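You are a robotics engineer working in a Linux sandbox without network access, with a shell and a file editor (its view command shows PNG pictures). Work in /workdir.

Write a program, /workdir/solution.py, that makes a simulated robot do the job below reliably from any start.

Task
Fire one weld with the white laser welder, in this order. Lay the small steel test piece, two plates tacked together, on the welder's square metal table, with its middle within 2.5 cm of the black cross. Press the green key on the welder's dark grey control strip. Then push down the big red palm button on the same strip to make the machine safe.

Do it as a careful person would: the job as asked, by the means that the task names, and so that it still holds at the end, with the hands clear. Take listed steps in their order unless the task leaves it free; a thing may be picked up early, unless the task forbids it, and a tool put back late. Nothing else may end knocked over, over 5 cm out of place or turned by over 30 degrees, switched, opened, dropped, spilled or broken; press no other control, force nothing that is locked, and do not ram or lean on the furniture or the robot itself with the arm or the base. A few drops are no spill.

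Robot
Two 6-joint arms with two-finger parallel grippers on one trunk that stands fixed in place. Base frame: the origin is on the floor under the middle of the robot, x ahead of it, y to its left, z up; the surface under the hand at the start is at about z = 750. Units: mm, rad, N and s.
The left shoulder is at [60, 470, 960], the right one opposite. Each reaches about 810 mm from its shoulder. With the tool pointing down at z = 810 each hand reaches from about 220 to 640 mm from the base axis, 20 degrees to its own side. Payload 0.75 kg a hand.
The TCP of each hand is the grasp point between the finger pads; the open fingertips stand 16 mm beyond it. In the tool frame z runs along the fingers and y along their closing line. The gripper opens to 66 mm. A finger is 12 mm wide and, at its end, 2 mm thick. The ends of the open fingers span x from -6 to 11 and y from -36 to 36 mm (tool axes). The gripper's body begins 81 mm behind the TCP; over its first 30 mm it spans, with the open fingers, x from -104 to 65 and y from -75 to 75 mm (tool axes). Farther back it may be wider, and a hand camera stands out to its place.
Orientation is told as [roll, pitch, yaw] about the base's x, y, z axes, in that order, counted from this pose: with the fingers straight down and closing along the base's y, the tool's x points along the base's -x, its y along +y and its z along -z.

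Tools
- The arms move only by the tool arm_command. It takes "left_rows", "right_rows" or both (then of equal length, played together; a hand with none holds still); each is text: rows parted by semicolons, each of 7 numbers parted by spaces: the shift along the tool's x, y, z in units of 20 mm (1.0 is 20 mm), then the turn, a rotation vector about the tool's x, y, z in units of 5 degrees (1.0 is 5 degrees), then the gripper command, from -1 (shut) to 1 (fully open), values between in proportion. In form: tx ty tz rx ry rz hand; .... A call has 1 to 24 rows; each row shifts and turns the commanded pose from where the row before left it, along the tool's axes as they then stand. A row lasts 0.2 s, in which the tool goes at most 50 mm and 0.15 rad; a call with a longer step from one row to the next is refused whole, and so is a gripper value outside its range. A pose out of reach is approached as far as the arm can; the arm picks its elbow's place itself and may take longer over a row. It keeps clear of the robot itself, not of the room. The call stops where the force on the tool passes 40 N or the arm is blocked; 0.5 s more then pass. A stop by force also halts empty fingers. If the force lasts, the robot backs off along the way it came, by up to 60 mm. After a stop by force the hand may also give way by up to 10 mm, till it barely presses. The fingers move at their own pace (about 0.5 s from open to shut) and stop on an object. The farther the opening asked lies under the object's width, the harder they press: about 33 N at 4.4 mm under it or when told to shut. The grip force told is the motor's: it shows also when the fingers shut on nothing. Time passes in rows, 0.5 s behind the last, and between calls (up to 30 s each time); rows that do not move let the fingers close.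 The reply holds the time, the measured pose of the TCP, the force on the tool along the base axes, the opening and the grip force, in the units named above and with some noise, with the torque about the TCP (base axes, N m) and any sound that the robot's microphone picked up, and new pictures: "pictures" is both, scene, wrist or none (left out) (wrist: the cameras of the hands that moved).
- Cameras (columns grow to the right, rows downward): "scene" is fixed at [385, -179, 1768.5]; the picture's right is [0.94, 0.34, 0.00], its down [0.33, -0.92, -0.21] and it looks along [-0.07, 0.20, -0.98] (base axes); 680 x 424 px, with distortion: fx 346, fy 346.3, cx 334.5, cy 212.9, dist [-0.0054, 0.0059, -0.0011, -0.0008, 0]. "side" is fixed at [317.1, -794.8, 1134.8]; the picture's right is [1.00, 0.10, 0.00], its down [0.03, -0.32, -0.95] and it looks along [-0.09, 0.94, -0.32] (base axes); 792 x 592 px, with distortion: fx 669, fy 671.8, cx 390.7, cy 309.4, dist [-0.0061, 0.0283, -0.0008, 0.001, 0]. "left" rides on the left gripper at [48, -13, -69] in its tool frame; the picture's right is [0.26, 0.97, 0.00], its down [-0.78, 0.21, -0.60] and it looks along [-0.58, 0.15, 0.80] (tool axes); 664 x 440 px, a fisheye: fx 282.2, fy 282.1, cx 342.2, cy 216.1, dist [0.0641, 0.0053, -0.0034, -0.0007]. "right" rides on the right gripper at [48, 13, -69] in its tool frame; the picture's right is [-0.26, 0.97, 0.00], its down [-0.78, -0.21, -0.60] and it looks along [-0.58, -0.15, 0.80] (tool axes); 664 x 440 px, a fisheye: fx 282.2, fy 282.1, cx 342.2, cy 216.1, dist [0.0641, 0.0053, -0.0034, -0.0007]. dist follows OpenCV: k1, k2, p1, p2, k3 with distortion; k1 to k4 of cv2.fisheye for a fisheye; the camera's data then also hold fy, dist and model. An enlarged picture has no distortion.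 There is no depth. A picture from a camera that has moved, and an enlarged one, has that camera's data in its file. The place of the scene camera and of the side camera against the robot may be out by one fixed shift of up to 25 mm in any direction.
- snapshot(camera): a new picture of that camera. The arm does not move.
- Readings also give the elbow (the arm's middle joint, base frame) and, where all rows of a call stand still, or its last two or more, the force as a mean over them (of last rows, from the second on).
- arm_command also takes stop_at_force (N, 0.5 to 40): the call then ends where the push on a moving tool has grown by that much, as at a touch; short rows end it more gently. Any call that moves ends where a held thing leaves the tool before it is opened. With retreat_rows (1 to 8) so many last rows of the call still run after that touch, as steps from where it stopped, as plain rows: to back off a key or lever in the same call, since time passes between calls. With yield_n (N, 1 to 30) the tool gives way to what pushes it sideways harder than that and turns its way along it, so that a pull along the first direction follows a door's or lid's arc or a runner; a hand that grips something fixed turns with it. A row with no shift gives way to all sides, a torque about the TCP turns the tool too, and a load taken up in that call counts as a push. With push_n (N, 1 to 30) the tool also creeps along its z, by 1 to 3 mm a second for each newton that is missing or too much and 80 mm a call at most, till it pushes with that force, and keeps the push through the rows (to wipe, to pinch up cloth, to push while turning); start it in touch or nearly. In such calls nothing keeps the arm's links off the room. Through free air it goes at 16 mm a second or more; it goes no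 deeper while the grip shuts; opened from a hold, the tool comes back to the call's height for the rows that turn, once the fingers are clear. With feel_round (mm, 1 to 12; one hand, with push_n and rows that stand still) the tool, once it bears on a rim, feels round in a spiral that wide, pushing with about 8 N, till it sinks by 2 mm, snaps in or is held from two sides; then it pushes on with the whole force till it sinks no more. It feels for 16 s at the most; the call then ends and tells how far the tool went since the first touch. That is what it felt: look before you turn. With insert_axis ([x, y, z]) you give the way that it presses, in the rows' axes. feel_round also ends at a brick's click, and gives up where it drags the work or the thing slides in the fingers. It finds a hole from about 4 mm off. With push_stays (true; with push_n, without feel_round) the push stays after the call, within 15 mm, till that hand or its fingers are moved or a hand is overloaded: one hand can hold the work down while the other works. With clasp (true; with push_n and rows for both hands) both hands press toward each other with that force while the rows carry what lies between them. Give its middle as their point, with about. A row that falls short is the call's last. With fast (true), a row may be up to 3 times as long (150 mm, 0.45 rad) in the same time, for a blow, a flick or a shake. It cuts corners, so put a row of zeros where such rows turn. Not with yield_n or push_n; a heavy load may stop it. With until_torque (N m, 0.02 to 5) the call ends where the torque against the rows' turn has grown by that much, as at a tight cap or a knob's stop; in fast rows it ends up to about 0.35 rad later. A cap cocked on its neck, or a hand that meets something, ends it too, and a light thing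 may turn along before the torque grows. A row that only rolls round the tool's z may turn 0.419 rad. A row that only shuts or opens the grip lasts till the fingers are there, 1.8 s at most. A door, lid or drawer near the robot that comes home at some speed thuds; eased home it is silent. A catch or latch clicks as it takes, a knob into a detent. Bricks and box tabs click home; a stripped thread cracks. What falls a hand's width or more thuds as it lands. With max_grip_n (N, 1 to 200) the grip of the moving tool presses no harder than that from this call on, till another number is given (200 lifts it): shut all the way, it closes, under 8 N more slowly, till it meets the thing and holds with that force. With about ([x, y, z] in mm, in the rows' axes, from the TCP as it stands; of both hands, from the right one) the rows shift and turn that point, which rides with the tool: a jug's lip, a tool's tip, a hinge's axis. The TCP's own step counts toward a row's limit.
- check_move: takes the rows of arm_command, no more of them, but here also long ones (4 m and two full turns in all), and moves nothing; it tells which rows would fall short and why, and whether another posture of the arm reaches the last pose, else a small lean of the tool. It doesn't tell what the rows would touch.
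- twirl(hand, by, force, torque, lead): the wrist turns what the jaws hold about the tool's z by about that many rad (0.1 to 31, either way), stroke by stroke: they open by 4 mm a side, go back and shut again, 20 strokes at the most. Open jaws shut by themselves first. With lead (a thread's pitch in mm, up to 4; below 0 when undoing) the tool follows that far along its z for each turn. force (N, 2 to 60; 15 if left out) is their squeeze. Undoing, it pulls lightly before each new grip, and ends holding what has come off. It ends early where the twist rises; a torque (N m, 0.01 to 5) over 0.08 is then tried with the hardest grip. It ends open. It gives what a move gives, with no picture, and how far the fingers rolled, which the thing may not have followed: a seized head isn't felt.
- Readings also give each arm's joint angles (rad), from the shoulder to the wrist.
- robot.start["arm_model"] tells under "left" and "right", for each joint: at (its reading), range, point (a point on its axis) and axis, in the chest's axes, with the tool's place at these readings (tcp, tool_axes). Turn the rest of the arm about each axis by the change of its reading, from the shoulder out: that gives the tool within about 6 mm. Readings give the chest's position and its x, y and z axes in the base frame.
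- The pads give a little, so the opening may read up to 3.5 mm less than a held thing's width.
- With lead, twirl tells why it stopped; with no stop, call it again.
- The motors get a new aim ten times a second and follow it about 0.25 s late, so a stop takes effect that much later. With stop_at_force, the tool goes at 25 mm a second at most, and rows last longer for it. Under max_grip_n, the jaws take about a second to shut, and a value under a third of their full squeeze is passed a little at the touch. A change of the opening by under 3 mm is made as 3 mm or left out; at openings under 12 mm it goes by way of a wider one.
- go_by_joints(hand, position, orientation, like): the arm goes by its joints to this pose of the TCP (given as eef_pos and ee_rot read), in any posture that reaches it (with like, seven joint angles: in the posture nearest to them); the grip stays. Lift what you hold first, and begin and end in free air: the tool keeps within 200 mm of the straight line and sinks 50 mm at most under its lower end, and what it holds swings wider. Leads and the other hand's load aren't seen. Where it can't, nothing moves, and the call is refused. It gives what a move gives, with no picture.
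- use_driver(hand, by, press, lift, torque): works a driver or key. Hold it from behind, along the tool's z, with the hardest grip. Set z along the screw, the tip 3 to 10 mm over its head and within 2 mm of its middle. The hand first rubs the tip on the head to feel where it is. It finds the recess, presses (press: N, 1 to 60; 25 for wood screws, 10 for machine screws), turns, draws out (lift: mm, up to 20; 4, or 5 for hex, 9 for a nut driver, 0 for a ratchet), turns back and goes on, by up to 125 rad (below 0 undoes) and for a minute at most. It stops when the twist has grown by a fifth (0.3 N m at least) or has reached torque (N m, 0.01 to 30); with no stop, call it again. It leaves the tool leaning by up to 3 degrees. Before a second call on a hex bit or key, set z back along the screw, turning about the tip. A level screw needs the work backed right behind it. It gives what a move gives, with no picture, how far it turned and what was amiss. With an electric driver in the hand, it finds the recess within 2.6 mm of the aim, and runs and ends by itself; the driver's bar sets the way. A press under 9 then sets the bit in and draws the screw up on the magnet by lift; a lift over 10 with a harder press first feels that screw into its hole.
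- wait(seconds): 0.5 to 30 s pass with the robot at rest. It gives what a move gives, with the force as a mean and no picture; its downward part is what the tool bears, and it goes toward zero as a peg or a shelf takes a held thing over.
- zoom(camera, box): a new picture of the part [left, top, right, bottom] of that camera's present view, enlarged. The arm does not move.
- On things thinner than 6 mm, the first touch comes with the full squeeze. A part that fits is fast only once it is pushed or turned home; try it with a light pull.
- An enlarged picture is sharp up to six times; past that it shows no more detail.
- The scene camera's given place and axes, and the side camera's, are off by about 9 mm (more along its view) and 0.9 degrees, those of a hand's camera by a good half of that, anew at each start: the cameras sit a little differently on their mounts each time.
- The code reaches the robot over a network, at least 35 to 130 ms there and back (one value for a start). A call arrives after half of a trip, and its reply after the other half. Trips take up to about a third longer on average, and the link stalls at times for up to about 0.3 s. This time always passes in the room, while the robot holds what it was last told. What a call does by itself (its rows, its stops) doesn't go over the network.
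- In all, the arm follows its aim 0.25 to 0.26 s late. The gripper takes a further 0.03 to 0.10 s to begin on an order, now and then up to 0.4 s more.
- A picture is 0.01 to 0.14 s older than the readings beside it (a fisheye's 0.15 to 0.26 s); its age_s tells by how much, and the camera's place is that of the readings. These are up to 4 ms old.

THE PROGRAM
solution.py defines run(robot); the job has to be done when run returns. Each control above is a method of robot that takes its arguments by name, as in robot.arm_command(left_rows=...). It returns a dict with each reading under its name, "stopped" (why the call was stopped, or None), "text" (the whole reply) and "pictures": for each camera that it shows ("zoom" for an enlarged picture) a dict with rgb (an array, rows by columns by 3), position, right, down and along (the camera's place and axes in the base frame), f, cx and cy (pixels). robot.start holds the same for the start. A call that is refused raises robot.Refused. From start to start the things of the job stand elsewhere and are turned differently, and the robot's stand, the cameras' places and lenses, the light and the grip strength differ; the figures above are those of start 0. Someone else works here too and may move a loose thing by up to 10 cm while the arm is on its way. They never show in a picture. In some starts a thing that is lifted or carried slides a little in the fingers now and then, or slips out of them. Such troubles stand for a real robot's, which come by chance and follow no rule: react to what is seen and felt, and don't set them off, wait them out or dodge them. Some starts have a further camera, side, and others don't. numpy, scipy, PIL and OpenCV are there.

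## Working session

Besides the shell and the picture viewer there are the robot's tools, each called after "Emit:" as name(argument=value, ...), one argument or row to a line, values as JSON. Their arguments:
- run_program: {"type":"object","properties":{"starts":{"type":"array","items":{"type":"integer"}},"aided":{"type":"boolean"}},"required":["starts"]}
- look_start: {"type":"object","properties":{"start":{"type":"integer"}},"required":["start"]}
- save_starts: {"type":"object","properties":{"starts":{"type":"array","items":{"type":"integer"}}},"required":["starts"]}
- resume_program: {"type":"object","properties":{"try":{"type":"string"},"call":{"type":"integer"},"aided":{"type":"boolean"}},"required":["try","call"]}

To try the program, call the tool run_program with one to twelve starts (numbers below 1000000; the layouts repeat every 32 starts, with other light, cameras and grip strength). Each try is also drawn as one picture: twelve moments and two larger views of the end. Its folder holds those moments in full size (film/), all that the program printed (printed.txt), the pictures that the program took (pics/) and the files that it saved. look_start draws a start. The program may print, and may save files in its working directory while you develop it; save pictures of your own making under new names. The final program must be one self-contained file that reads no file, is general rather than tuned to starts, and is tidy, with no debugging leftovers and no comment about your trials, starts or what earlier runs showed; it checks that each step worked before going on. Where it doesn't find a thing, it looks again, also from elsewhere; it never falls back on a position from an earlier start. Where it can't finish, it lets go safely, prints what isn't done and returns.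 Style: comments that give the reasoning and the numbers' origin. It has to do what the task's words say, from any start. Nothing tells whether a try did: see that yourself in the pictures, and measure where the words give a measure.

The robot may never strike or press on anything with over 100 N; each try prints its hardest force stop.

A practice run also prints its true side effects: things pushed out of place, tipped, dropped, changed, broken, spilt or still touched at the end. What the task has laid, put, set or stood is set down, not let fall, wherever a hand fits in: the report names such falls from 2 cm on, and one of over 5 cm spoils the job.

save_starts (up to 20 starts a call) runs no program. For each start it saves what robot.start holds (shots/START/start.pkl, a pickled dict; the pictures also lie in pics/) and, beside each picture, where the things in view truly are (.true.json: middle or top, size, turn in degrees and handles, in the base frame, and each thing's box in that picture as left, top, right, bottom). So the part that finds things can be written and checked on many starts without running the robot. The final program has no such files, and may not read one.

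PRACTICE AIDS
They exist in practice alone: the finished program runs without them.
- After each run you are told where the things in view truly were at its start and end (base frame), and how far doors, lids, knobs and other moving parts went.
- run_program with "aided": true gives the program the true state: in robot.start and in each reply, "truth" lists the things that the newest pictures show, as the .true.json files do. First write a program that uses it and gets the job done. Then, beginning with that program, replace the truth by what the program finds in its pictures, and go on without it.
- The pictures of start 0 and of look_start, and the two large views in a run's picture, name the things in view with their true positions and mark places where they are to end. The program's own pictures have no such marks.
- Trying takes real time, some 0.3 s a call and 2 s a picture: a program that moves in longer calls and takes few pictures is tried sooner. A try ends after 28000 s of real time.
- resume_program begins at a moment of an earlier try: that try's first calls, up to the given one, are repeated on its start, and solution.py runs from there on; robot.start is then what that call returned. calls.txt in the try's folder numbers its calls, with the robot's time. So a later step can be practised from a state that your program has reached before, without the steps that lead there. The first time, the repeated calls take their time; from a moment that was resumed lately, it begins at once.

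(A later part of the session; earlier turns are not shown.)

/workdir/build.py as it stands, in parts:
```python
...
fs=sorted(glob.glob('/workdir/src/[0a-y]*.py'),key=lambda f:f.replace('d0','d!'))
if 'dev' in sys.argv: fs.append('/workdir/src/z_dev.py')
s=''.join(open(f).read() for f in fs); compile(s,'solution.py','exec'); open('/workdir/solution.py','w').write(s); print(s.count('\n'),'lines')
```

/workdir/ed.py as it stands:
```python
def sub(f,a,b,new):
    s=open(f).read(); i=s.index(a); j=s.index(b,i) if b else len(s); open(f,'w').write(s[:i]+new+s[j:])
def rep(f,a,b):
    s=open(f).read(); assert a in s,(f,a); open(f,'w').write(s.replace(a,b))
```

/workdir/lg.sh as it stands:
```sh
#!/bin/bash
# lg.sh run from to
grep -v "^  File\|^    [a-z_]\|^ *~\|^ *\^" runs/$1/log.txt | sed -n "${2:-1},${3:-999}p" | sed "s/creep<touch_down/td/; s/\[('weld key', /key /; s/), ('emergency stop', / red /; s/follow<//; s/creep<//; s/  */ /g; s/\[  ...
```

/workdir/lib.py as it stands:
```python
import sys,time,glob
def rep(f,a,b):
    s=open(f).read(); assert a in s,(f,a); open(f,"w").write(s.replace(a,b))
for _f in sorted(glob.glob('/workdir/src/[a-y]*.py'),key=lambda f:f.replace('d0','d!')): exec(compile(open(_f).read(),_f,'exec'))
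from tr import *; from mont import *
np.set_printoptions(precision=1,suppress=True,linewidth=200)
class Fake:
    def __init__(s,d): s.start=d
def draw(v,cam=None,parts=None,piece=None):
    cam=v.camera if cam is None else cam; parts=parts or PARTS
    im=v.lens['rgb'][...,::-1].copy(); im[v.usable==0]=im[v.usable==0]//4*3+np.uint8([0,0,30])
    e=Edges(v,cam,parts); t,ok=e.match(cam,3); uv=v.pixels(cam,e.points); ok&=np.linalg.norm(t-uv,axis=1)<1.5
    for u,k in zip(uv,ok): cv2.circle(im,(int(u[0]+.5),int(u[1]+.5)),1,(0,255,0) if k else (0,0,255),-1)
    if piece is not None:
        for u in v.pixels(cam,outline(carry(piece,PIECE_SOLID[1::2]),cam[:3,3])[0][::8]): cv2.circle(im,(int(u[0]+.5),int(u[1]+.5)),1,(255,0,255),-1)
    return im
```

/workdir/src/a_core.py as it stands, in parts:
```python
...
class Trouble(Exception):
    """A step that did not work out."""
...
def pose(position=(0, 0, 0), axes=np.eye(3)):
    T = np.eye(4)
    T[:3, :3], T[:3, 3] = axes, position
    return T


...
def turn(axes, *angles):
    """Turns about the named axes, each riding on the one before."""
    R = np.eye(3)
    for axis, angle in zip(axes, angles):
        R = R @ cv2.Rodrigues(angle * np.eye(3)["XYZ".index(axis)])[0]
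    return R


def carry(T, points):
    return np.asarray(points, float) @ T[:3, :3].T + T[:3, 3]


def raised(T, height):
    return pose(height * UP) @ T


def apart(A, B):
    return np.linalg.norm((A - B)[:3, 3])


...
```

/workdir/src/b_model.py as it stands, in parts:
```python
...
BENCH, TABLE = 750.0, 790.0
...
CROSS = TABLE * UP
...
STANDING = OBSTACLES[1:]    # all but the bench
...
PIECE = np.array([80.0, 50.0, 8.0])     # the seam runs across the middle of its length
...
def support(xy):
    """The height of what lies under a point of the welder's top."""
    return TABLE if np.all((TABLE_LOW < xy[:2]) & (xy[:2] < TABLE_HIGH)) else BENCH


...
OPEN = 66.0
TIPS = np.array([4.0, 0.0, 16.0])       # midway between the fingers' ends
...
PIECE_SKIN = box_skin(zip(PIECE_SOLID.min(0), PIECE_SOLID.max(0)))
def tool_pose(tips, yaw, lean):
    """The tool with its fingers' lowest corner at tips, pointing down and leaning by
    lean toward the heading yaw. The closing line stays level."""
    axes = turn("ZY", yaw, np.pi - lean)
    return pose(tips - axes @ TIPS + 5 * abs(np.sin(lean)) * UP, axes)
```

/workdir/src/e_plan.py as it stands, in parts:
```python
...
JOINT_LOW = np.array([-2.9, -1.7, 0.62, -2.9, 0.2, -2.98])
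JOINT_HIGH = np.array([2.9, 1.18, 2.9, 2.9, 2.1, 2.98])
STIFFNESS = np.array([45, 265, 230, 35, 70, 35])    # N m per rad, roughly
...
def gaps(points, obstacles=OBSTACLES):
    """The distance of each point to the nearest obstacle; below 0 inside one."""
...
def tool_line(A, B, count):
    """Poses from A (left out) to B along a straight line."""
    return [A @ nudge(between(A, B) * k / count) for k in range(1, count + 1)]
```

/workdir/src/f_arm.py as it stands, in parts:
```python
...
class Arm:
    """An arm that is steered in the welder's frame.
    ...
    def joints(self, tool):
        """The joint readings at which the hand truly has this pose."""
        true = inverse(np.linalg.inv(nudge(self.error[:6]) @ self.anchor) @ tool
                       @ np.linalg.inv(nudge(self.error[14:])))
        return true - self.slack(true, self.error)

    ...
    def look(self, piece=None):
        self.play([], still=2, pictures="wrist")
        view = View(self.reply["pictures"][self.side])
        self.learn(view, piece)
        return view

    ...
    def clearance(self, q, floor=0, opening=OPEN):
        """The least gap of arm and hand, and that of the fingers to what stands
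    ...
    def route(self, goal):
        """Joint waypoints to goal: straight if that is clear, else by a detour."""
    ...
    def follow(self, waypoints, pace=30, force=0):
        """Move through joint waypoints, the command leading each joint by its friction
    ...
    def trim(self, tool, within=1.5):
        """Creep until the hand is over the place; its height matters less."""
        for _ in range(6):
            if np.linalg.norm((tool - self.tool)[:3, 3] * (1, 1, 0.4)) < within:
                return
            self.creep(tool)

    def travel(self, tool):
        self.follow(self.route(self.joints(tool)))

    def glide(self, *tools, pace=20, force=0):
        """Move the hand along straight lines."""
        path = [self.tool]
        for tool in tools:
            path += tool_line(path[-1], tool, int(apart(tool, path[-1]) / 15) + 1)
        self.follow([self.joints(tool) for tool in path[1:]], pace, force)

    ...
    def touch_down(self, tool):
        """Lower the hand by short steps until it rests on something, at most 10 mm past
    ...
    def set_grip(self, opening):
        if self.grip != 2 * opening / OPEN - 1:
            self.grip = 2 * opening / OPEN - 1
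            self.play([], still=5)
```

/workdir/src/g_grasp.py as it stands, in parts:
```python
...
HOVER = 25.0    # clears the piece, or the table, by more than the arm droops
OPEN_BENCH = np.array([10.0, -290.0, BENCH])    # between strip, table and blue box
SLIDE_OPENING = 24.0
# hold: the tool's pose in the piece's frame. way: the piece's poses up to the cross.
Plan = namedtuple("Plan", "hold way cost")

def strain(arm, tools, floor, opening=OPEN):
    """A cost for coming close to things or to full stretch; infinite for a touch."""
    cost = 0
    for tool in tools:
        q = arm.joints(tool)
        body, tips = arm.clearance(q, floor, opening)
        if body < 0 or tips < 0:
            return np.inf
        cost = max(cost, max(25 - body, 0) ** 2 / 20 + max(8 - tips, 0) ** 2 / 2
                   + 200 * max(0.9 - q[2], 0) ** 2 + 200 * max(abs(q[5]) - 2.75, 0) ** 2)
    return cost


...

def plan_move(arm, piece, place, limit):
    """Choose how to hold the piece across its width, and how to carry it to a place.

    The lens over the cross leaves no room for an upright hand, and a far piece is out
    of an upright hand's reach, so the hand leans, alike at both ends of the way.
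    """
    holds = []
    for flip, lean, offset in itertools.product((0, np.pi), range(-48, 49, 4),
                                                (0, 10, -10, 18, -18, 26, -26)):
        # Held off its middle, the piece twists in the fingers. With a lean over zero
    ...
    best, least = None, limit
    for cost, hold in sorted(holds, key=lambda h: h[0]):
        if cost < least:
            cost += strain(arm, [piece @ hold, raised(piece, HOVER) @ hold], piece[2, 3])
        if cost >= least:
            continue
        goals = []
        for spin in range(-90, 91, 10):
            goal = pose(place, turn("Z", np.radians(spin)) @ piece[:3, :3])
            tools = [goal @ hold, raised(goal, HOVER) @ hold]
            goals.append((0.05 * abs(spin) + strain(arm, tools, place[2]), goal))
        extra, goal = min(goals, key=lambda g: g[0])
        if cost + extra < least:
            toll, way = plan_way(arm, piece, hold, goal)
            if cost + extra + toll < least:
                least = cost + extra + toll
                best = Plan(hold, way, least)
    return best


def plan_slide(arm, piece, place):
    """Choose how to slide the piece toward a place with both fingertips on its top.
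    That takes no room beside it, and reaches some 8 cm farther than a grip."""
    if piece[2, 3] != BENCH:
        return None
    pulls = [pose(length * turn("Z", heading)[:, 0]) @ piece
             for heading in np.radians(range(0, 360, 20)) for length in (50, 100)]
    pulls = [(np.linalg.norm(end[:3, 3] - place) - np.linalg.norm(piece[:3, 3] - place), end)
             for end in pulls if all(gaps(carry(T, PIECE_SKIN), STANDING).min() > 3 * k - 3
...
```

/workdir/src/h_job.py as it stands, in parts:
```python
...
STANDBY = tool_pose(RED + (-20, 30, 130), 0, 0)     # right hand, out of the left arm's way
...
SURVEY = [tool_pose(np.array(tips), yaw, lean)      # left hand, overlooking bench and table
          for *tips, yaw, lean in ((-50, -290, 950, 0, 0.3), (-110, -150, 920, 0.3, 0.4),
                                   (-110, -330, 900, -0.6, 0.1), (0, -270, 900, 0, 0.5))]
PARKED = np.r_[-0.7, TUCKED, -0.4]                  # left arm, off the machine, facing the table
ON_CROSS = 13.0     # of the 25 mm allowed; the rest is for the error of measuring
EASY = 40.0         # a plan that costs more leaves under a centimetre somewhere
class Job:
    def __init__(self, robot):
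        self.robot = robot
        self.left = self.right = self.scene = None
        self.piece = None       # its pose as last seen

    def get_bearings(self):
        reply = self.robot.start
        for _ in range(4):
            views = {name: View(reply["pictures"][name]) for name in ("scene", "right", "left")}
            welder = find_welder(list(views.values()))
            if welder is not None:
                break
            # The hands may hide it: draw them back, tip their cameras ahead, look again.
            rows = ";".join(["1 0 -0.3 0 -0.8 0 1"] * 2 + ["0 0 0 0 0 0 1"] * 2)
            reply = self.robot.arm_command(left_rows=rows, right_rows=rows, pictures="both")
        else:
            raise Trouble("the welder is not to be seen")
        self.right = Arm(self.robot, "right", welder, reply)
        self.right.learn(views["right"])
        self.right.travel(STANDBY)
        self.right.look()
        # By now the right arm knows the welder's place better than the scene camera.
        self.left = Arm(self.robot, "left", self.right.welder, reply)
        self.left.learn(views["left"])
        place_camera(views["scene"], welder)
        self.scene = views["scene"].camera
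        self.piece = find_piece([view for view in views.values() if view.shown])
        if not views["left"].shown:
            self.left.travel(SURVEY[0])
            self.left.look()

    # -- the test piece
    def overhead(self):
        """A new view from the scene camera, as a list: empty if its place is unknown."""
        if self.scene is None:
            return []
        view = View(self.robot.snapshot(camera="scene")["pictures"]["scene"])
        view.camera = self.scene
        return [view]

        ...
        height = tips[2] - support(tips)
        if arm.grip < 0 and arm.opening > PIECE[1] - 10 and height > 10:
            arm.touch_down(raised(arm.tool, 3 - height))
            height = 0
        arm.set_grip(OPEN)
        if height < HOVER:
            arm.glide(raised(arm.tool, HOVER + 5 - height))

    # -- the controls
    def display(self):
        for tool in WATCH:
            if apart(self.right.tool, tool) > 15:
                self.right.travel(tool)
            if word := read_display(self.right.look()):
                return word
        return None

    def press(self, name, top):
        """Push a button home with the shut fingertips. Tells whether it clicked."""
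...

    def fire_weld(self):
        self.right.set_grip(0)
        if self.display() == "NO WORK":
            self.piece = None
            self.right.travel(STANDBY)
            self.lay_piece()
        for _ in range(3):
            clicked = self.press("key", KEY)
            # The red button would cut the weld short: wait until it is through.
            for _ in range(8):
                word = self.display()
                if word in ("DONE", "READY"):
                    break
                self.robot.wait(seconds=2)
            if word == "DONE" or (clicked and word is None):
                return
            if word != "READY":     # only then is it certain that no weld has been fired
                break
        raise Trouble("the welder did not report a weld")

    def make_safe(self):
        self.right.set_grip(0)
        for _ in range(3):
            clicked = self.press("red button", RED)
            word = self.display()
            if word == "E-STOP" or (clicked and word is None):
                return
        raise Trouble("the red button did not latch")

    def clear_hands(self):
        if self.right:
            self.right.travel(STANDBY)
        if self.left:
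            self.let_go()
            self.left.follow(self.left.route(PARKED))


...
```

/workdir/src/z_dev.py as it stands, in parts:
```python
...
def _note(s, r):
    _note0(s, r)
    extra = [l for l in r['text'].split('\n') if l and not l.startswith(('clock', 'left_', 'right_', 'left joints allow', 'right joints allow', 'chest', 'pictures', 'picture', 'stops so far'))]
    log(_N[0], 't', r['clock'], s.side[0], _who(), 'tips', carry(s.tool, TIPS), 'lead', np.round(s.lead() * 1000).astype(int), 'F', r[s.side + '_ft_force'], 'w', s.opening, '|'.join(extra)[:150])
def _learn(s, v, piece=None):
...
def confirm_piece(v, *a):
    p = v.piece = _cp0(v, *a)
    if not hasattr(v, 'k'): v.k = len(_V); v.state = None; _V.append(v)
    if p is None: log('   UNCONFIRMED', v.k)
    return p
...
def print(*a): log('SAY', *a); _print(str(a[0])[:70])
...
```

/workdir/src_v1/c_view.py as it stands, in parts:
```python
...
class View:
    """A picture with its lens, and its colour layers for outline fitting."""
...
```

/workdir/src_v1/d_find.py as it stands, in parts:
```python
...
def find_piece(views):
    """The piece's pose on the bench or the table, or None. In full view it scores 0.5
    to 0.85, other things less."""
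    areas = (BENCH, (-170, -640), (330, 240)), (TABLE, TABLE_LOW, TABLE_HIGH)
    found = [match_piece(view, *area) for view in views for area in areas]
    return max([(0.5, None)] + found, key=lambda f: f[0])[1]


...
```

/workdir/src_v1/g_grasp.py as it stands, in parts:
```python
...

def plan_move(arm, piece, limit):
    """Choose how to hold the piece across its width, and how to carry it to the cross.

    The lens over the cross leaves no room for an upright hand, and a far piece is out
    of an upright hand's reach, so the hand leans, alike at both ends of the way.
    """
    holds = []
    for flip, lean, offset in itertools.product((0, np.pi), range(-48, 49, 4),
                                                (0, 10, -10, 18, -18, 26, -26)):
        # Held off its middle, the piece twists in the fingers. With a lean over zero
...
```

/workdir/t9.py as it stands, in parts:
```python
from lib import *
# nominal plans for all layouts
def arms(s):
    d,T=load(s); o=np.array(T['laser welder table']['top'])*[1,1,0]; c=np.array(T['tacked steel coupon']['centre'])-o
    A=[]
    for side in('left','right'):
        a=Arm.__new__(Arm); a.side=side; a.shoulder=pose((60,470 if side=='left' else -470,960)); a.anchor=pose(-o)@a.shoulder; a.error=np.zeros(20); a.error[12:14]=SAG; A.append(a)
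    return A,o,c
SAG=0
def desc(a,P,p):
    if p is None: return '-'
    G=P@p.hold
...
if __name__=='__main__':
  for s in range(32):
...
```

```bash
cd /workdir && for s in 11 5; do ./lg.sh 011_start$s | grep -A16 SLIDE | tail -n +1 | grep -v "match\|LOOK\|travel" | head -3; ./lg.sh 011_start$s | grep -B4 -A7 -m1 TOUCH | cut -c1-120; echo; done; ./lg.sh 011_start15 | grep -B3 -A9 "TOUCH" | grep -v "match\|LOOK"| cut -c1-120 | head -80
```

```text
 SLIDE left (([0.3, -0.4, -0.9]), -0.5, ([0. , 0. , 10.5]), ([24. , -292.7]), -17)
9 t 36.6 l set_grip<slide [-58.6 -305. 955.6] lead [-10 -9 -6 0 -7 -1] F [-4.1, 11.6, -0.3] w 24.1 
 TRUTH [100. -357. 754.] -90.0 key -0.0 red 0.0)]
24 t 55.4 l td [101.6 -357.2 762.4] lead [-5 -8 -6 -3 -3 0] F [-17.0, 22.8, 5.4] w 24.1 
25 t 56.3 l td [101.6 -357.1 762.4] lead [-5 -8 11 0 -12 -1] F [-15.5, 21.2, 7.3] w 24.1 
26 t 57.3 l bear<touch_down [101.5 -356.4 762.5] lead [-1 -1 8 1 12 -7] F [11.0, -16.5, 5.7] w 23.8 
27 t 58.3 l bear<touch_down [101.3 -356. 762.4] lead [-2 -25 11 6 -10 -4] F [-9.3, 9.6, 1.4] w 23.8 
 TOUCH 2.0 miss [0.5 0.4] [0.4 0.5 -0.1]
28 t 63.7 l glide [34.1 -293.6 761.5] lead [-16 -46 74 16 -40 -23] F [11.2, -14.5, 3.4] w 24.1 
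29 t 65.1 l glide [26.1 -287.1 761.5] lead [-12 -18 15 8 -5 -13] F [12.1, -14.4, 1.1] w 24.1 
30 t 66.0 l bear<slide [26.1 -287.4 761.3] lead [0 -25 -4 0 0 1] F [-3.5, 2.3, -2.2] w 23.8 
31 t 67.6 l glide [29.7 -285.9 790.2] lead [-5 -48 -2 -6 -8 8] F [2.9, -2.7, -8.2] w 24.1 
32 t 69.4 l set_grip<slide [29.7 -285.8 790.2] lead [-6 -48 -2 -6 -8 8] F [2.7, -3.9, -8.2] w 66.0 
 TRUTH [33. -294. 754.] -77.0 key -0.0 red 0.0)]
 LOOK 7 True 134 0.96 [-0.8 -0.3 0.5] [0.2 -0.1 0.1] [28.9 -286.1 790.7]

 SLIDE left (([0.3, -0.1, -0.9]), 0.34, ([0. , 0. , 9.7]), ([26. , -302.8]), -23)
4 t 14.3 l take_command<set_grip [-21.5 -281.2 985.1] lead [0 -8 -3 1 -1 1] F [-0.6, 1.2, 3.0] w 66.1 
5 t 16.1 l set_grip<slide [-21.5 -281.2 984.3] lead [0 -10 0 1 -3 1] F [-8.7, 14.0, -3.1] w 24.3 
15 t 36.6 l td [124.9 -269.8 761. ] lead [1 -6 -9 3 -10 -2] F [-13.2, 15.1, 6.6] w 24.3 
16 t 37.6 l td [126.1 -271.7 760.9] lead [-1 -3 0 -4 2 -5] F [8.6, -12.0, 11.1] w 24.7 
17 t 38.5 l bear<touch_down [126. -271.5 760.9] lead [0 -2 8 -13 10 -1] F [13.5, -15.7, 8.8] w 24.3 
18 t 39.5 l bear<touch_down [125.9 -271.5 761. ] lead [1 -20 0 -5 2 0] F [-2.9, 3.2, 3.7] w 24.3 
 TOUCH 1.1 miss [1.3 -1.5] [-0.2 0.8 0.6]
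19 t 45.0 l glide [29.7 -297. 760.6] lead [-13 -15 2 -15 11 -7] F [12.0, -13.2, 1.3] w 24.3 
20 t 46.0 l glide [29.5 -297. 760.5] lead [-13 -15 1 -15 12 -5] F [11.0, -11.9, 2.1] w 24.3 
21 t 46.9 l bear<slide [29.3 -296.6 760.6] lead [0 -24 -6 -1 0 1] F [-1.1, 2.2, -0.6] w 24.3 
22 t 48.5 l glide [27.5 -296.7 788.6] lead [0 -47 -11 6 -1 -4] F [-1.1, 2.5, -8.5] w 24.3 
23 t 50.3 l set_grip<slide [29. -296.3 789.9] lead [0 -44 -14 -3 2 0] F [5.1, -8.4, -5.8] w 66.1 
 TRUTH [33. -293. 754.] -82.0 key -0.0 red 0.0)]
 LOOK 6 True 110 1.00 [-0.7 0.9 0.1] [-0.1 0.1 -0. ] [28.3 -295.5 790. ]

15 t 37.2 l td [91.8 -207.4 761.1] lead [1 -8 -3 5 -12 -5] F [-16.8, 14.9, 5.6] w 24.4 
16 t 38.3 l bear<touch_down [91.7 -207.3 761. ] lead [0 -3 6 -7 6 -2] F [12.1, -9.2, 6.3] w 24.1 
17 t 39.3 l bear<touch_down [91.8 -207.3 760.9] lead [0 -20 0 -2 1 0] F [8.8, -9.2, 2.3] w 24.1 
 TOUCH 2.0 miss [0.8 -1. ] [-0.3 -0.2 -0. ]
18 t 44.6 l glide [14.3 -262.2 761.1] lead [-12 -18 7 -4 -3 -1] F [2.4, 1.6, 1.6] w 24.1 
19 t 45.7 l bear<slide [13.8 -261.7 761.2] lead [-1 -25 -6 3 -2 -1] F [6.2, -8.8, -1.4] w 24.4 
20 t 47.3 l glide [13. -261.2 789. ] lead [-1 -46 -17 1 6 2] F [0.9, -0.5, -8.4] w 24.1 
21 t 49.2 l set_grip<slide [12.6 -261.1 789.2] lead [-1 -45 -18 2 5 4] F [-1.8, 2.9, -8.3] w 65.9 
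 TRUTH [16. -260. 754.] -94.0 key -0.0 red 0.0)]
 TRUTH [16. -260. 754.] -94.0 key -0.0 red 0.0)]
--
37 t 90.3 l td [15.6 -257.8 753.6] lead [-4 -3 3 1 -7 2] F [-0.1, 2.0, 6.8] w 65.9 
38 t 91.3 l bear<touch_down [15.3 -257.7 753.5] lead [0 -2 6 19 6 1] F [15.4, -12.6, 6.5] w 65.3 
39 t 92.4 l bear<touch_down [15.1 -257.1 753.3] lead [0 -18 0 1 -2 -1] F [8.2, -8.0, 0.5] w 65.9 
 TOUCH 1.3 miss [0.9 0.1] [0. 0.2 0.2]
40 t 94.2 l set_grip<pick_and_place [15.3 -257. 753.3] lead [0 -18 -1 1 -1 1] F [7.9, -6.9, 1.2] w 49.8 
41 t 95.7 l glide [16.3 -261.6 776.2] lead [-1 -55 -14 -1 3 -1] F [-1.7, 1.0, -9.8] w 49.8 
42 t 101.0 l glide [-39.7 -137.4 820. ] lead [354 -104 154 -85 -22 193] F [-2.3, 2.6, -0.9] w 0.0 stopped in row 20 (lef
SAY Trying again: stopped in row 20 (left hand): the held thing left the tool; the commanded pose is now the measured on
43 t 103.9 l set_grip<let_go [-39.8 -137.6 820. ] lead [1 -18 -5 -1 1 -3] F [-1.9, 0.9, 0.1] w 65.7 
 TRUTH [-9. -204. 754.] -98.0 key -0.0 red 0.0)]
 TRUTH [-9. -204. 754.] -98.0 key -0.0 red 0.0)]
--
59 t 134.4 l td [-8.2 -204.4 754.8] lead [-3 -7 3 -6 0 -9] F [15.4, -21.6, 8.1] w 65.1 
60 t 135.5 l bear<touch_down [-8.3 -204.4 754.6] lead [-3 2 13 -19 -17 -5] F [2.1, -0.7, 16.3] w 65.1 
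61 t 136.5 l bear<touch_down [-8.2 -204.7 754.6] lead [-1 -19 -2 -2 -2 -6] F [-13.5, 21.4, 3.5] w 65.7 
 TOUCH 2.7 miss [1. -0.8] [0.1 -0.9 0.4]
62 t 138.4 l set_grip<pick_and_place [-8.5 -204.8 754.5] lead [-1 -18 -4 -1 0 -4] F [14.8, -20.9, 5.2] w 49.8 
63 t 140.5 l glide [-7.8 -213. 779.1] lead [-4 -53 -8 7 5 -2] F [9.9, -14.2, -0.7] w 0.0 stopped in row 4 (left hand): t
SAY Trying again: stopped in row 4 (left hand): the held thing left the tool; the commanded pose is now the measured one
64 t 142.6 l set_grip<let_go [-7.8 -212.9 778.9] lead [0 -26 -6 0 1 0] F [5.5, -7.0, -0.2] w 65.9 
 TRUTH [-7. -209. 754.] -97.0 key -0.0 red 0.0)]
 TRUTH [-7. -209. 754.] -97.0 key -0.0 red 0.0)]
--
78 t 163.6 l td [-7.9 -207.3 754.9] lead [3 -2 1 -4 -23 0] F [-2.7, -0.1, 13.2] w 65.9 
79 t 164.6 l bear<touch_down [-7.9 -207.2 754.9] lead [-1 4 9 -25 -15 0] F [8.1, -11.1, 14.1] w 65.9 
80 t 165.7 l bear<touch_down [-8. -207.2 755. ] lead [0 -19 -3 -6 -3 0] F [8.6, -11.2, 2.6] w 65.9 
 TOUCH 2.9 miss [-0.6 1.2] [0.2 0.3 -0. ]
81 t 167.5 l set_grip<pick_and_place [-7.8 -207.3 755. ] lead [0 -18 -5 -6 0 1] F [7.1, -10.3, 2.2] w 49.8 
82 t 169.7 l glide [-6.2 -219. 780.1] lead [-2 -18 -1 1 -5 1] F [11.6, -16.8, -0.7] w 0.0 stopped in row 4 (left hand): 
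SAY Trying again: stopped in row 4 (left hand): the held thing left the tool; the commanded pose is now the measured one
83 t 171.8 l set_grip<let_go [-6.4 -218.9 779.9] lead [-1 -26 -5 2 0 0] F [2.7, -5.8, -0.8] w 65.7 
 TRUTH [-6. -220. 754.] -97.0 key -0.0 red 0.0)]
 TRUTH [-6. -220. 754.] -97.0 key -0.0 red 0.0)]
--
97 t 199.4 l td [-7.7 -221.6 752.4] lead [0 2 -11 -4 -2 3] F [-13.0, 12.2, 10.9] w 65.9 
98 t 200.5 l bear<touch_down [-7.8 -221.3 752.2] lead [0 -4 8 13 0 11] F [8.0, -7.8, 7.8] w 65.7 
99 t 201.5 l bear<touch_down [-7.9 -221.2 752.2] lead [0 -17 -1 5 0 2] F [-0.3, 0.5, 2.0] w 65.5 
 TOUCH 0.2 miss [0.3 -0.1] [-0.1 0.1 -0.3]
100 t 203.4 l set_grip<pick_and_place [-7.9 -220.8 752.3] lead [0 -16 -2 0 0 4] F [1.9, -1.0, 2.3] w 49.8 
101 t 204.8 l glide [-5. -219.4 774.7] lead [-3 -53 -1 0 3 -1] F [14.3, -10.7, -11.6] w 49.8 
102 t 210.4 l glide [-79.6 -83.8 815.6] lead [304 44 -110 20 70 65] F [10.9, -7.7, -8.7] w 49.8 
103 t 213.5 l glide [1.8 -0.8 820.6] lead [3 -4 -11 -7 -3 3] F [-12.6, 2.4, -1.2] w 49.8 
 TRUTH [2. 0. 823.] -64.0 key -0.0 red 0.0)]
105 t 216.2 l td [-0.1 -1.2 811.8] lead [4 -5 1 -7 -8 7] F [2.8, -0.9, 5.1] w 49.8 
106 t 217.2 l td [0.3 -0.1 804.6] lead [2 -7 4 -5 -12 6] F [2.8, -1.0, 4.6] w 49.8 
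--
111 t 222.5 l td [0.8 -0.2 792.7] lead [-1 0 2 -6 -7 14] F [2.0, 1.7, 6.2] w 49.8 
112 t 223.5 l bear<touch_down [0.7 -0. 792.7] lead [1 -8 1 5 3 9] F [2.8, 0.3, 1.6] w 49.8 
113 t 224.6 l bear<touch_down [0.5 0.2 792.8] lead [1 -18 -4 -8 -2 11] F [-0.5, 0.8, -1.9] w 49.8 
 TOUCH 0.8 miss [0.5 0.3] [0.2 -0.4 -0.9]
114 t 226.4 l set_grip<pick_and_place [0.5 0.2 792.8] lead [1 -18 -4 -8 -2 11] F [-0.1, 0.9, -1.6] w 65.7 
115 t 228.0 l glide [1. 1.2 821.4] lead [-1 -33 -11 0 3 3] F [-1.6, -1.0, -9.9] w 65.7 
116 t 229.9 l glide [-51.2 -0.1 820.1] lead [-2 -31 4 -4 -7 8] F [12.8, -2.8, -5.4] w 65.7 
117 t 235.4 l park_and_check [-220.1 45.6 934.8] lead [7 -22 5 -2 4 21] F [9.6, -7.2, 0.2] w 65.7 
118 t 236.4 l park_and_check [-220.3 45.7 934.9] lead [5 -20 5 0 4 10] F [6.9, -8.2, -0.1] w 65.7 
 TRUTH [0. 1. 794.] -63.0 key -0.0 red 0.0)]
 TRUTH [0. 1. 794.] -63.0 key -0.0 red 0.0)]
```

```bash
cd /workdir && ./lg.sh 011_start15 | grep "PLAN"; sed -n 60,66p runs/011_start15/calls.txt | cut -c1-420; cat > solution.py <<'E'
import numpy as np, cv2
from scipy.spatial.transform import Rotation as Ro
def run(robot):
    r=robot.start
    def show(r,k):
        T={t['name']:t for t in r.get('truth') or []}; c=T.get('tacked steel coupon',{})
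        print(k,r['clock'],r['left_eef_pos'],r['left_grip_width'],r['left_grip_force'],c.get('centre'),c.get('size'),(r.get('stopped') or '')[:30])
    show(r,0)
    z=robot.zoom(camera='left',box=[170,100,510,330])['pictures']['zoom']; cv2.imwrite('z0.png',z['rgb'][...,::-1])
    for k in range(1,8):
        R=Ro.from_euler('xyz',r['left_ee_rot']).as_matrix()@np.diag([-1,1,-1]); d=R.T@[0,0,6]/20
        r=robot.arm_command(left_rows='%f %f %f 0 0 0 -1'%tuple(d),pictures='wrist'); show(r,k)
        cv2.imwrite('z%d.png'%k,r['pictures']['left']['rgb'][...,::-1])
        if r['stopped']: break
E
```

```text
 PLAN none
 PLAN left cost 26.5 lean -24.0 z [-0. -0.4 -0.9] off 0.0 spin 30.0 via [-45.2 -35. ] el 1.31 [22. 41.]
 PLAN left cost 10.2 lean -24.0 z [0.1 0.4 -0.9] off 0.0 spin -20.0 via [-60. 0.] el 0.81 [54. 33.]
 PLAN left cost 13.3 lean -24.0 z [0. 0.4 -0.9] off 0.0 spin -30.0 via [-60. 0.] el 0.75 [52. 38.]
 PLAN left cost 16.3 lean -24.0 z [-0. -0.4 -0.9] off 0.0 spin 30.0 via [-120. 0.] el 1.56 [22. 8.]
60 135.5 s arm_command
61 136.5 s arm_command
62 138.4 s arm_command
63 140.5 s arm_command
64 142.6 s arm_command
65 143.7 s arm_command
66 144.3 s snapshot
```

Emit:
resume_program(
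  try="011_start15",
  call=62,
  aided=true,
)

```text
start 15: the program ran to its end; ended at 144 s after 7 calls; force stops 0; side effects: none; picture: runs/012_start15/film.png
truly, at the start (base frame, mm): tacked steel coupon middle [509.0, 94.0, 754.0], turned -90.0 degrees; laser welder table top [420.0, 300.0, 790.0], turned -90.0 degrees; laser welder weld key middle [330.0, -120.0, 756.0], slid to -0.0 (shut 0.0, open 4.0); laser welder emergency stop middle [330.0, -400.0, 774.0], slid to 0.0 (shut 0.0, open 8.0); laser welder main switch middle [330.0, 0.0, 761.0], turned to 90.0 degrees (shut 0.0, open 90.0)
truly, at the end (base frame, mm): tacked steel coupon middle [404.0, 97.0, 754.0], turned -97.0 degrees; laser welder table top [420.0, 300.0, 790.0], turned -90.0 degrees; laser welder weld key middle [330.0, -120.0, 756.0], slid to -0.0 (shut 0.0, open 4.0); laser welder emergency stop middle [330.0, -400.0, 774.0], slid to 0.0 (shut 0.0, open 8.0); laser welder main switch middle [330.0, 0.0, 761.0], turned to 90.0 degrees (shut 0.0, open 90.0); scanner turntable power switch middle [287.0, -692.0, 742.0], turned to -0.0 degrees (shut 0.0, open 50.0)
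truly, parts that move: laser welder weld key slides from 0 (shut) to 4 (open) mm: -0 at the start, -0 to -0 on the way, -0 at the end; laser welder emergency stop slides from 0 (shut) to 8 (open) mm: 0 at the start, 0 to 0 on the way, 0 at the end; laser welder main switch turns from 0 (shut) to 90 (open) degrees: 90 at the start, 90 to 90 on the way, 90 at the end; scanner turntable power switch turns from 0 (shut) to 50 (open) degrees: -0 at the start, -0 to -0 on the way, -0 at the end
0 138.4 [411.7, 81.2, 767.6] 49.8 29.1 [412.0, 96.0, 754.0] [80.0, 50.0, 8.0] 
1 139.5 [411.7, 81.2, 767.6] 49.8 29.2 [412.0, 96.0, 754.0] [80.0, 50.0, 8.0] 
2 140.3 [411.3, 81.7, 767.6] 49.8 28.6 [411.0, 97.0, 754.0] [80.0, 50.0, 8.0] 
3 141.2 [407.4, 82.2, 767.9] 49.8 28.8 [407.0, 97.0, 755.0] [80.0, 50.0, 8.0] 
4 142.1 [405.2, 82.1, 769.0] 49.8 29.1 [405.0, 97.0, 756.0] [80.0, 50.0, 8.0] 
5 142.9 [406.1, 84.3, 776.9] 50.4 0.2 [404.0, 97.0, 754.0] [80.0, 50.0, 8.0] 
6 144.0 [406.4, 84.1, 778.9] 0.0 21.6 [404.0, 97.0, 754.0] [80.0, 50.0, 8.0] stopped in row 1 (left hand):
```

```bash
cd /workdir && python3 - <<'E'
from ed import *
f='src/g_grasp.py'
sub(f,'def plan_slide',None,'''def plan_slide(arm, piece):
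    """Choose how to slide the piece toward open bench with the fingertips on its top.
    That takes no room beside it, and reaches some 9 cm farther than a grip."""
    if piece[2, 3] != BENCH:
        return None
    pulls = []
    for heading, length in itertools.product(np.radians(range(0, 360, 15)), (50, 100)):
        end = pose(length * turn("Z", heading)[:, 0]) @ piece
        gain = apart(piece, OPEN_BENCH) - apart(end, OPEN_BENCH)
        # It may lie against something, but has to draw away from it.
        if gain > 20 and all(gaps(carry(T, PIECE_SKIN), STANDING).min() > 2 * k - 4
                             for k, T in enumerate(tool_line(piece, end, 5))):
            pulls.append((30 - 0.3 * gain, end))
    pulls.sort(key=lambda pull: pull[0])
    holds = [(12 * abs(lean) + 6 * (lean > 0) + 0.5 * np.hypot(along, across),
              tool_pose(np.array([along, across, PIECE[2]]), yaw, lean))
             for along, across in SLIDE_SPOTS for yaw in np.radians(range(0, 360, 15))
             for lean in np.radians((-48, -40, -30, -20, -10, 0, 15, 30, 40, 48))]
    best, least = None, np.inf
    for cost, hold in sorted(holds, key=lambda h: h[0]):
        if pulls and cost + pulls[0][0] < least:
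            cost += strain(arm, [piece @ hold, raised(piece, HOVER) @ hold], BENCH, SLIDE_OPENING)
        for toll, end in pulls:
            if cost + toll >= least:
                break
            way = tool_line(piece, end, 3) + [raised(end, HOVER)]
            toll += strain(arm, [T @ hold for T in way], BENCH, SLIDE_OPENING)
            if cost + toll < least:
                least = cost + toll
                best = Plan(least, arm, hold, [end])
    return best


''')
rep(f,'''SLIDE_OPENING = 24.0
''','''SLIDE_OPENING = 14.0
# Where the fingertips may press on the piece: they stay 3 mm or more inside its edges.
SLIDE_SPOTS = [(0, 0), (15, 0), (-15, 0), *itertools.product((27, -27), (12, -12))]
''')
rep(f,'OPEN_BENCH = np.array([10.0, -290.0, BENCH])    #','OPEN_BENCH = pose((10, -290, BENCH))    #')
rep(f,'"hold way cost")','"cost arm hold way")')
rep(f,"way: the piece's poses up to the cross.","way: the poses that the piece goes through.")
rep(f,'Plan(hold, way, least)','Plan(least, arm, hold, way)')
rep(f,'def plan_move(arm, piece, place, limit):','def plan_move(arm, piece, limit):')
rep(f,'carry it to a place.','carry it to the cross.')
rep(f,'pose(place, turn','pose(CROSS, turn')
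rep(f,'place[2]','TABLE')
rep(f,'''                   + 200 * max(0.9 - q[2], 0) ** 2 + 200 * max(abs(q[5]) - 2.75, 0) ** 2)''','''                   + 3000 * max(q[1] - 1.14, 0) ** 2 + 400 * max(0.9 - q[2], 0) ** 2
                   + 200 * max(abs(q[5]) - 2.75, 0) ** 2)''')
rep('src/e_plan.py','2.9, 1.18,','2.9, 1.205,')
f='src/h_job.py'
rep(f,'''        self.piece = None       # its''','''        self.arm = None         # the arm that is out over the welder
        self.piece = None       # its''')
rep(f,'''        self.left = Arm(self.robot''','''        self.arm = self.left = Arm(self.robot''')
sub(f,'    # -- the test piece','    # -- the controls','''    def park(self, arm):
        goal = PARKED if arm is self.left else arm.joints(STANDBY)
        if np.abs(arm.q - goal).max() > 0.06:
            arm.follow(arm.route(goal))

    def use(self, arm):
        """One arm works at a time, with the other parked out of its way."""
        if arm is not self.arm:
            self.park(self.arm)
            self.arm = arm
        return arm

    # -- the test piece
    def overhead(self):
        """A new view from the scene camera, as a list: empty if its place is unknown."""
        if self.scene is None:
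            return []
        view = View(self.robot.snapshot(camera="scene")["pictures"]["scene"])
        view.camera = self.scene
        return [view]

    def search(self):
        for tool in [None] + SURVEY:
            if tool is not None:
                if not np.isfinite(strain(self.left, [tool], 0)):
                    continue
                self.use(self.left).travel(tool)
            self.piece = find_piece([self.arm.look()] + self.overhead())
            if self.piece is not None:
                return
        raise Trouble("the piece is not to be seen")

    def come_down(self, plan, opening):
        """Bring the fingertips down at the piece, checking on the way that it is still
        there. Returns how far over their planned height they touch."""
        arm, hold, piece = self.use(plan.arm), plan.hold, self.piece
        arm.set_grip(opening)
        high = raised(piece, 60) @ hold
        roomy = min(arm.clearance(arm.joints(high), piece[2, 3], opening)) > 12
        for height in (60 if roomy else HOVER + 5, HOVER):
            arm.travel(raised(piece, height) @ hold)
            seen = confirm_piece(arm.look(piece), piece)
            # With the camera on the hand's underside, it comes into view only low down.
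            if seen is not None:
                piece = seen
            elif height == HOVER or not any(
                    confirm_piece(view, piece) is not None for view in self.overhead()):
                raise Trouble("the piece is not where it was")
        self.piece = piece
        arm.trim(raised(piece, 18) @ hold)
        height = arm.touch_down(piece @ hold)
        if height > PIECE[2] - 2:
            raise Trouble("the fingers came down on something")
        return height

    def slide(self, plan):
        arm = plan.arm
        floor = self.come_down(plan, SLIDE_OPENING)
        # The pads hold steel far better than the bench does; half of this is friction.
        arm.glide(raised(plan.way[-1], floor) @ plan.hold, pace=6, force=10)
        self.piece = None
        self.let_go()

    def pick_and_place(self, plan):
        arm, hold = plan.arm, plan.hold
        lifted, *way, goal = plan.way
        self.come_down(plan, OPEN)
        arm.set_grip(0)
        if not arm.holding:
            raise Trouble("the fingers did not close on the piece")
        arm.glide(lifted @ hold)
        arm.trim(lifted @ hold, 3)
        arm.glide(*[T @ hold for T in way])
        # The piece may have slid in the fingers: see where it is now.
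        carried = arm.tool @ np.linalg.inv(hold)
        seen = confirm_piece(arm.look(carried), carried, 20)
        if seen is not None:
            goal = pose((carried - seen)[:3, 3]) @ goal
        if not arm.holding:
            raise Trouble("the piece has left the fingers")
        if arm.touch_down(goal @ hold) > 15:
            raise Trouble("the piece does not come down on the table")
        arm.set_grip(OPEN)
        arm.glide(raised(arm.tool, HOVER + 5))
        arm.glide(raised(way[-2], 5) @ hold)
        self.piece = plan.way[-1]

    def park_and_check(self):
        """Take the left hand off the machine, and measure where the piece has ended."""
        self.park(self.left)
        views = [self.left.look(self.piece)] + self.overhead()
        seen = [T for T in (confirm_piece(v, self.piece, 20) for v in views) if T is not None]
        self.piece = seen[0] if seen else find_piece(views)
        return self.on_cross()

    def on_cross(self):
        return self.piece is not None and apart(self.piece, pose(CROSS)) < ON_CROSS

    def lay_piece(self):
        for _ in range(16):
            try:
                if self.piece is None:
                    self.let_go()
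                    self.search()
                if not self.on_cross():
                    self.move_piece()
                if self.on_cross() and self.park_and_check():
                    return
            except Trouble as trouble:
                print(f"Trying again: {trouble}")
                self.piece = None
        raise Trouble("the piece does not get onto the cross")

    def move_piece(self):
        """Only the left arm reaches the cross. Where it cannot take the piece with ease,
        one of the arms first slides it to a better place."""
        if plan := plan_move(self.left, self.piece, EASY):
            self.pick_and_place(plan)
        elif plans := [p for arm in (self.left, self.right) if (p := plan_slide(arm, self.piece))]:
            self.slide(min(plans, key=lambda p: p.cost + 15 * (p.arm is self.right)))
        elif plan := plan_move(self.left, self.piece, np.inf):
            self.pick_and_place(plan)
        else:
            raise Trouble("the hands cannot get at the piece")

    def let_go(self):
        """Set down what the hand holds, where it is, and lift the fingers clear."""
        arm = self.arm
        tips = carry(arm.tool, TIPS)
        height = tips[2] - support(tips)
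        if arm.grip == -1 and arm is self.left:
            if arm.opening > 4 and height > 10:
                height = arm.touch_down(raised(arm.tool, -height))
            arm.set_grip(OPEN)
        if height < HOVER:
            arm.glide(raised(arm.tool, HOVER + 10 - height))

''')
sub(f,'    def fire_weld','        for _ in range(3):\n            clicked = self.press("key"','''    def fire_weld(self):
        self.use(self.right).set_grip(0)
        if self.display() == "NO WORK":
            self.piece = None
            self.lay_piece()
            self.use(self.right).set_grip(0)
''')
rep(f,'''    def make_safe(self):
        self.right.set_grip(0)
''','''    def make_safe(self):
''')
sub(f,'    def clear_hands','def run','''    def clear_hands(self):
        if self.arm:
            self.let_go()
            self.park(self.arm)


''')
f='src/z_dev.py'
rep(f,"'w', s.opening,","'w', s.opening, 'el%.2f' % s.q[2],")
E
cat > t11.py <<'E'
from t9 import *
rng=np.random.default_rng(int(sys.argv[1])); N=int(sys.argv[2]); res=[]
for n in range(N):
    s=rng.integers(32); (L,R),o,c=arms(s)
    while 1:
        a=rng.random()*6.283; P=pose((c[0],c[1],750),turn('Z',np.pi/2+rng.normal()*float(sys.argv[3]))); P[:2,3]+=rng.uniform(55,100)*np.array([np.cos(a),np.sin(a)])
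        if gaps(carry(P,PIECE_SKIN)+[0,0,1],STANDING).min()>2 and P[0,3]>-135: break
    t=time.time(); st=P[:2,3].copy(); yaw=np.degrees(np.arctan2(P[1,0],P[0,0]))%180; h=[]; ok=False
    for k in range(6):
        p=plan_move(L,P,EASY)
        if p: h.append('G%.0f'%p.cost); ok=True; break
        ps=[p for a in(L,R) if (p:=plan_slide(a,P))]
        if ps:
            p=min(ps,key=lambda p:p.cost+15*(p.arm is R)); h.append('%s%.0f(el%.2f)'%(p.arm.side[0],p.cost,p.arm.joints(P@p.hold)[2])); P=p.way[-1]; continue
        p=plan_move(L,P,np.inf)
        if p: h.append('H%.0f'%p.cost); ok=True
        break
    res.append(ok)
    if not ok or len(h)>2 or any(x[0] in 'rH' or (x[0]=='l' and int(x[1:x.index('(')])>30) for x in h): print(s,o[:2],st.round(),'yaw %.0f'%yaw,'dL %.0f'%np.hypot(*(st+o[:2]-[60,470])),h,'' if ok else 'FAIL','%.0fs'%(time.time()-t),flush=True)
print(sum(res),'of',N)
E
export OMP_NUM_THREADS=1; python3 build.py dev; (timeout 560 python3 t11.py 0 110 0.05 > o0.txt &  timeout 560 python3 t11.py 1 60 3 > o1.txt; wait); cat o0.txt; echo; cat o1.txt
```

```text
1319 lines
5 [370. 300.] [ 222. -261.] yaw 95 dL 684 ['l9(el0.93)', 'l3(el0.88)', 'G15']  6s
28 [420. 350.] [ 235. -255.] yaw 86 dL 703 ['l14(el0.92)', 'l5(el0.92)', 'G23']  12s
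11 [370. 300.] [  71. -439.] yaw 90 dL 719 ['r5(el1.58)', 'G18']  6s
12 [420. 300.] [ 184. -172.] yaw 85 dL 643 ['l17(el0.85)', 'l5(el1.01)', 'G16']  6s
5 [370. 300.] [ 212. -262.] yaw 88 dL 678 ['l9(el1.05)', 'l4(el0.98)', 'G19']  6s
30 [420. 300.] [  33. -425.] yaw 92 dL 713 ['r1(el1.28)', 'G14']  3s
110 of 110

20 [420. 300.] [ -43. -386.] yaw 43 dL 640 ['l4(el0.93)'] FAIL 3s
28 [420. 350.] [ 196. -293.] yaw 62 dL 693 ['l13(el1.03)', 'l13(el0.94)', 'G17']  8s
22 [420. 300.] [  92. -290.] yaw 51 dL 645 ['l16(el0.85)', 'H67']  31s
2 [470. 350.] [ -18. -307.] yaw 44 dL 580 ['H47']  27s
59 of 60
```

```bash
cd /workdir && cat > t12.py <<'E'
from t9 import *
for s in (5,17,10,12,1,3,29,0,18):
    (L,R),o,c=arms(s); row=[]
    for xy in ((10,-290),(0,-265),(-15,-245)):
        r=[]
        for yaw in range(0,180,30):
            p=plan_move(L,pose((*xy,750),turn('Z',np.radians(yaw))),90); r.append('%2.0f'%p.cost if p else '--')
        row.append(' '.join(r))
    print(o[:2],' | '.join(row),flush=True)
E
export OMP_NUM_THREADS=1; nohup python3 t12.py > o0.txt 2>&1 &
```

```text
(no output)
```

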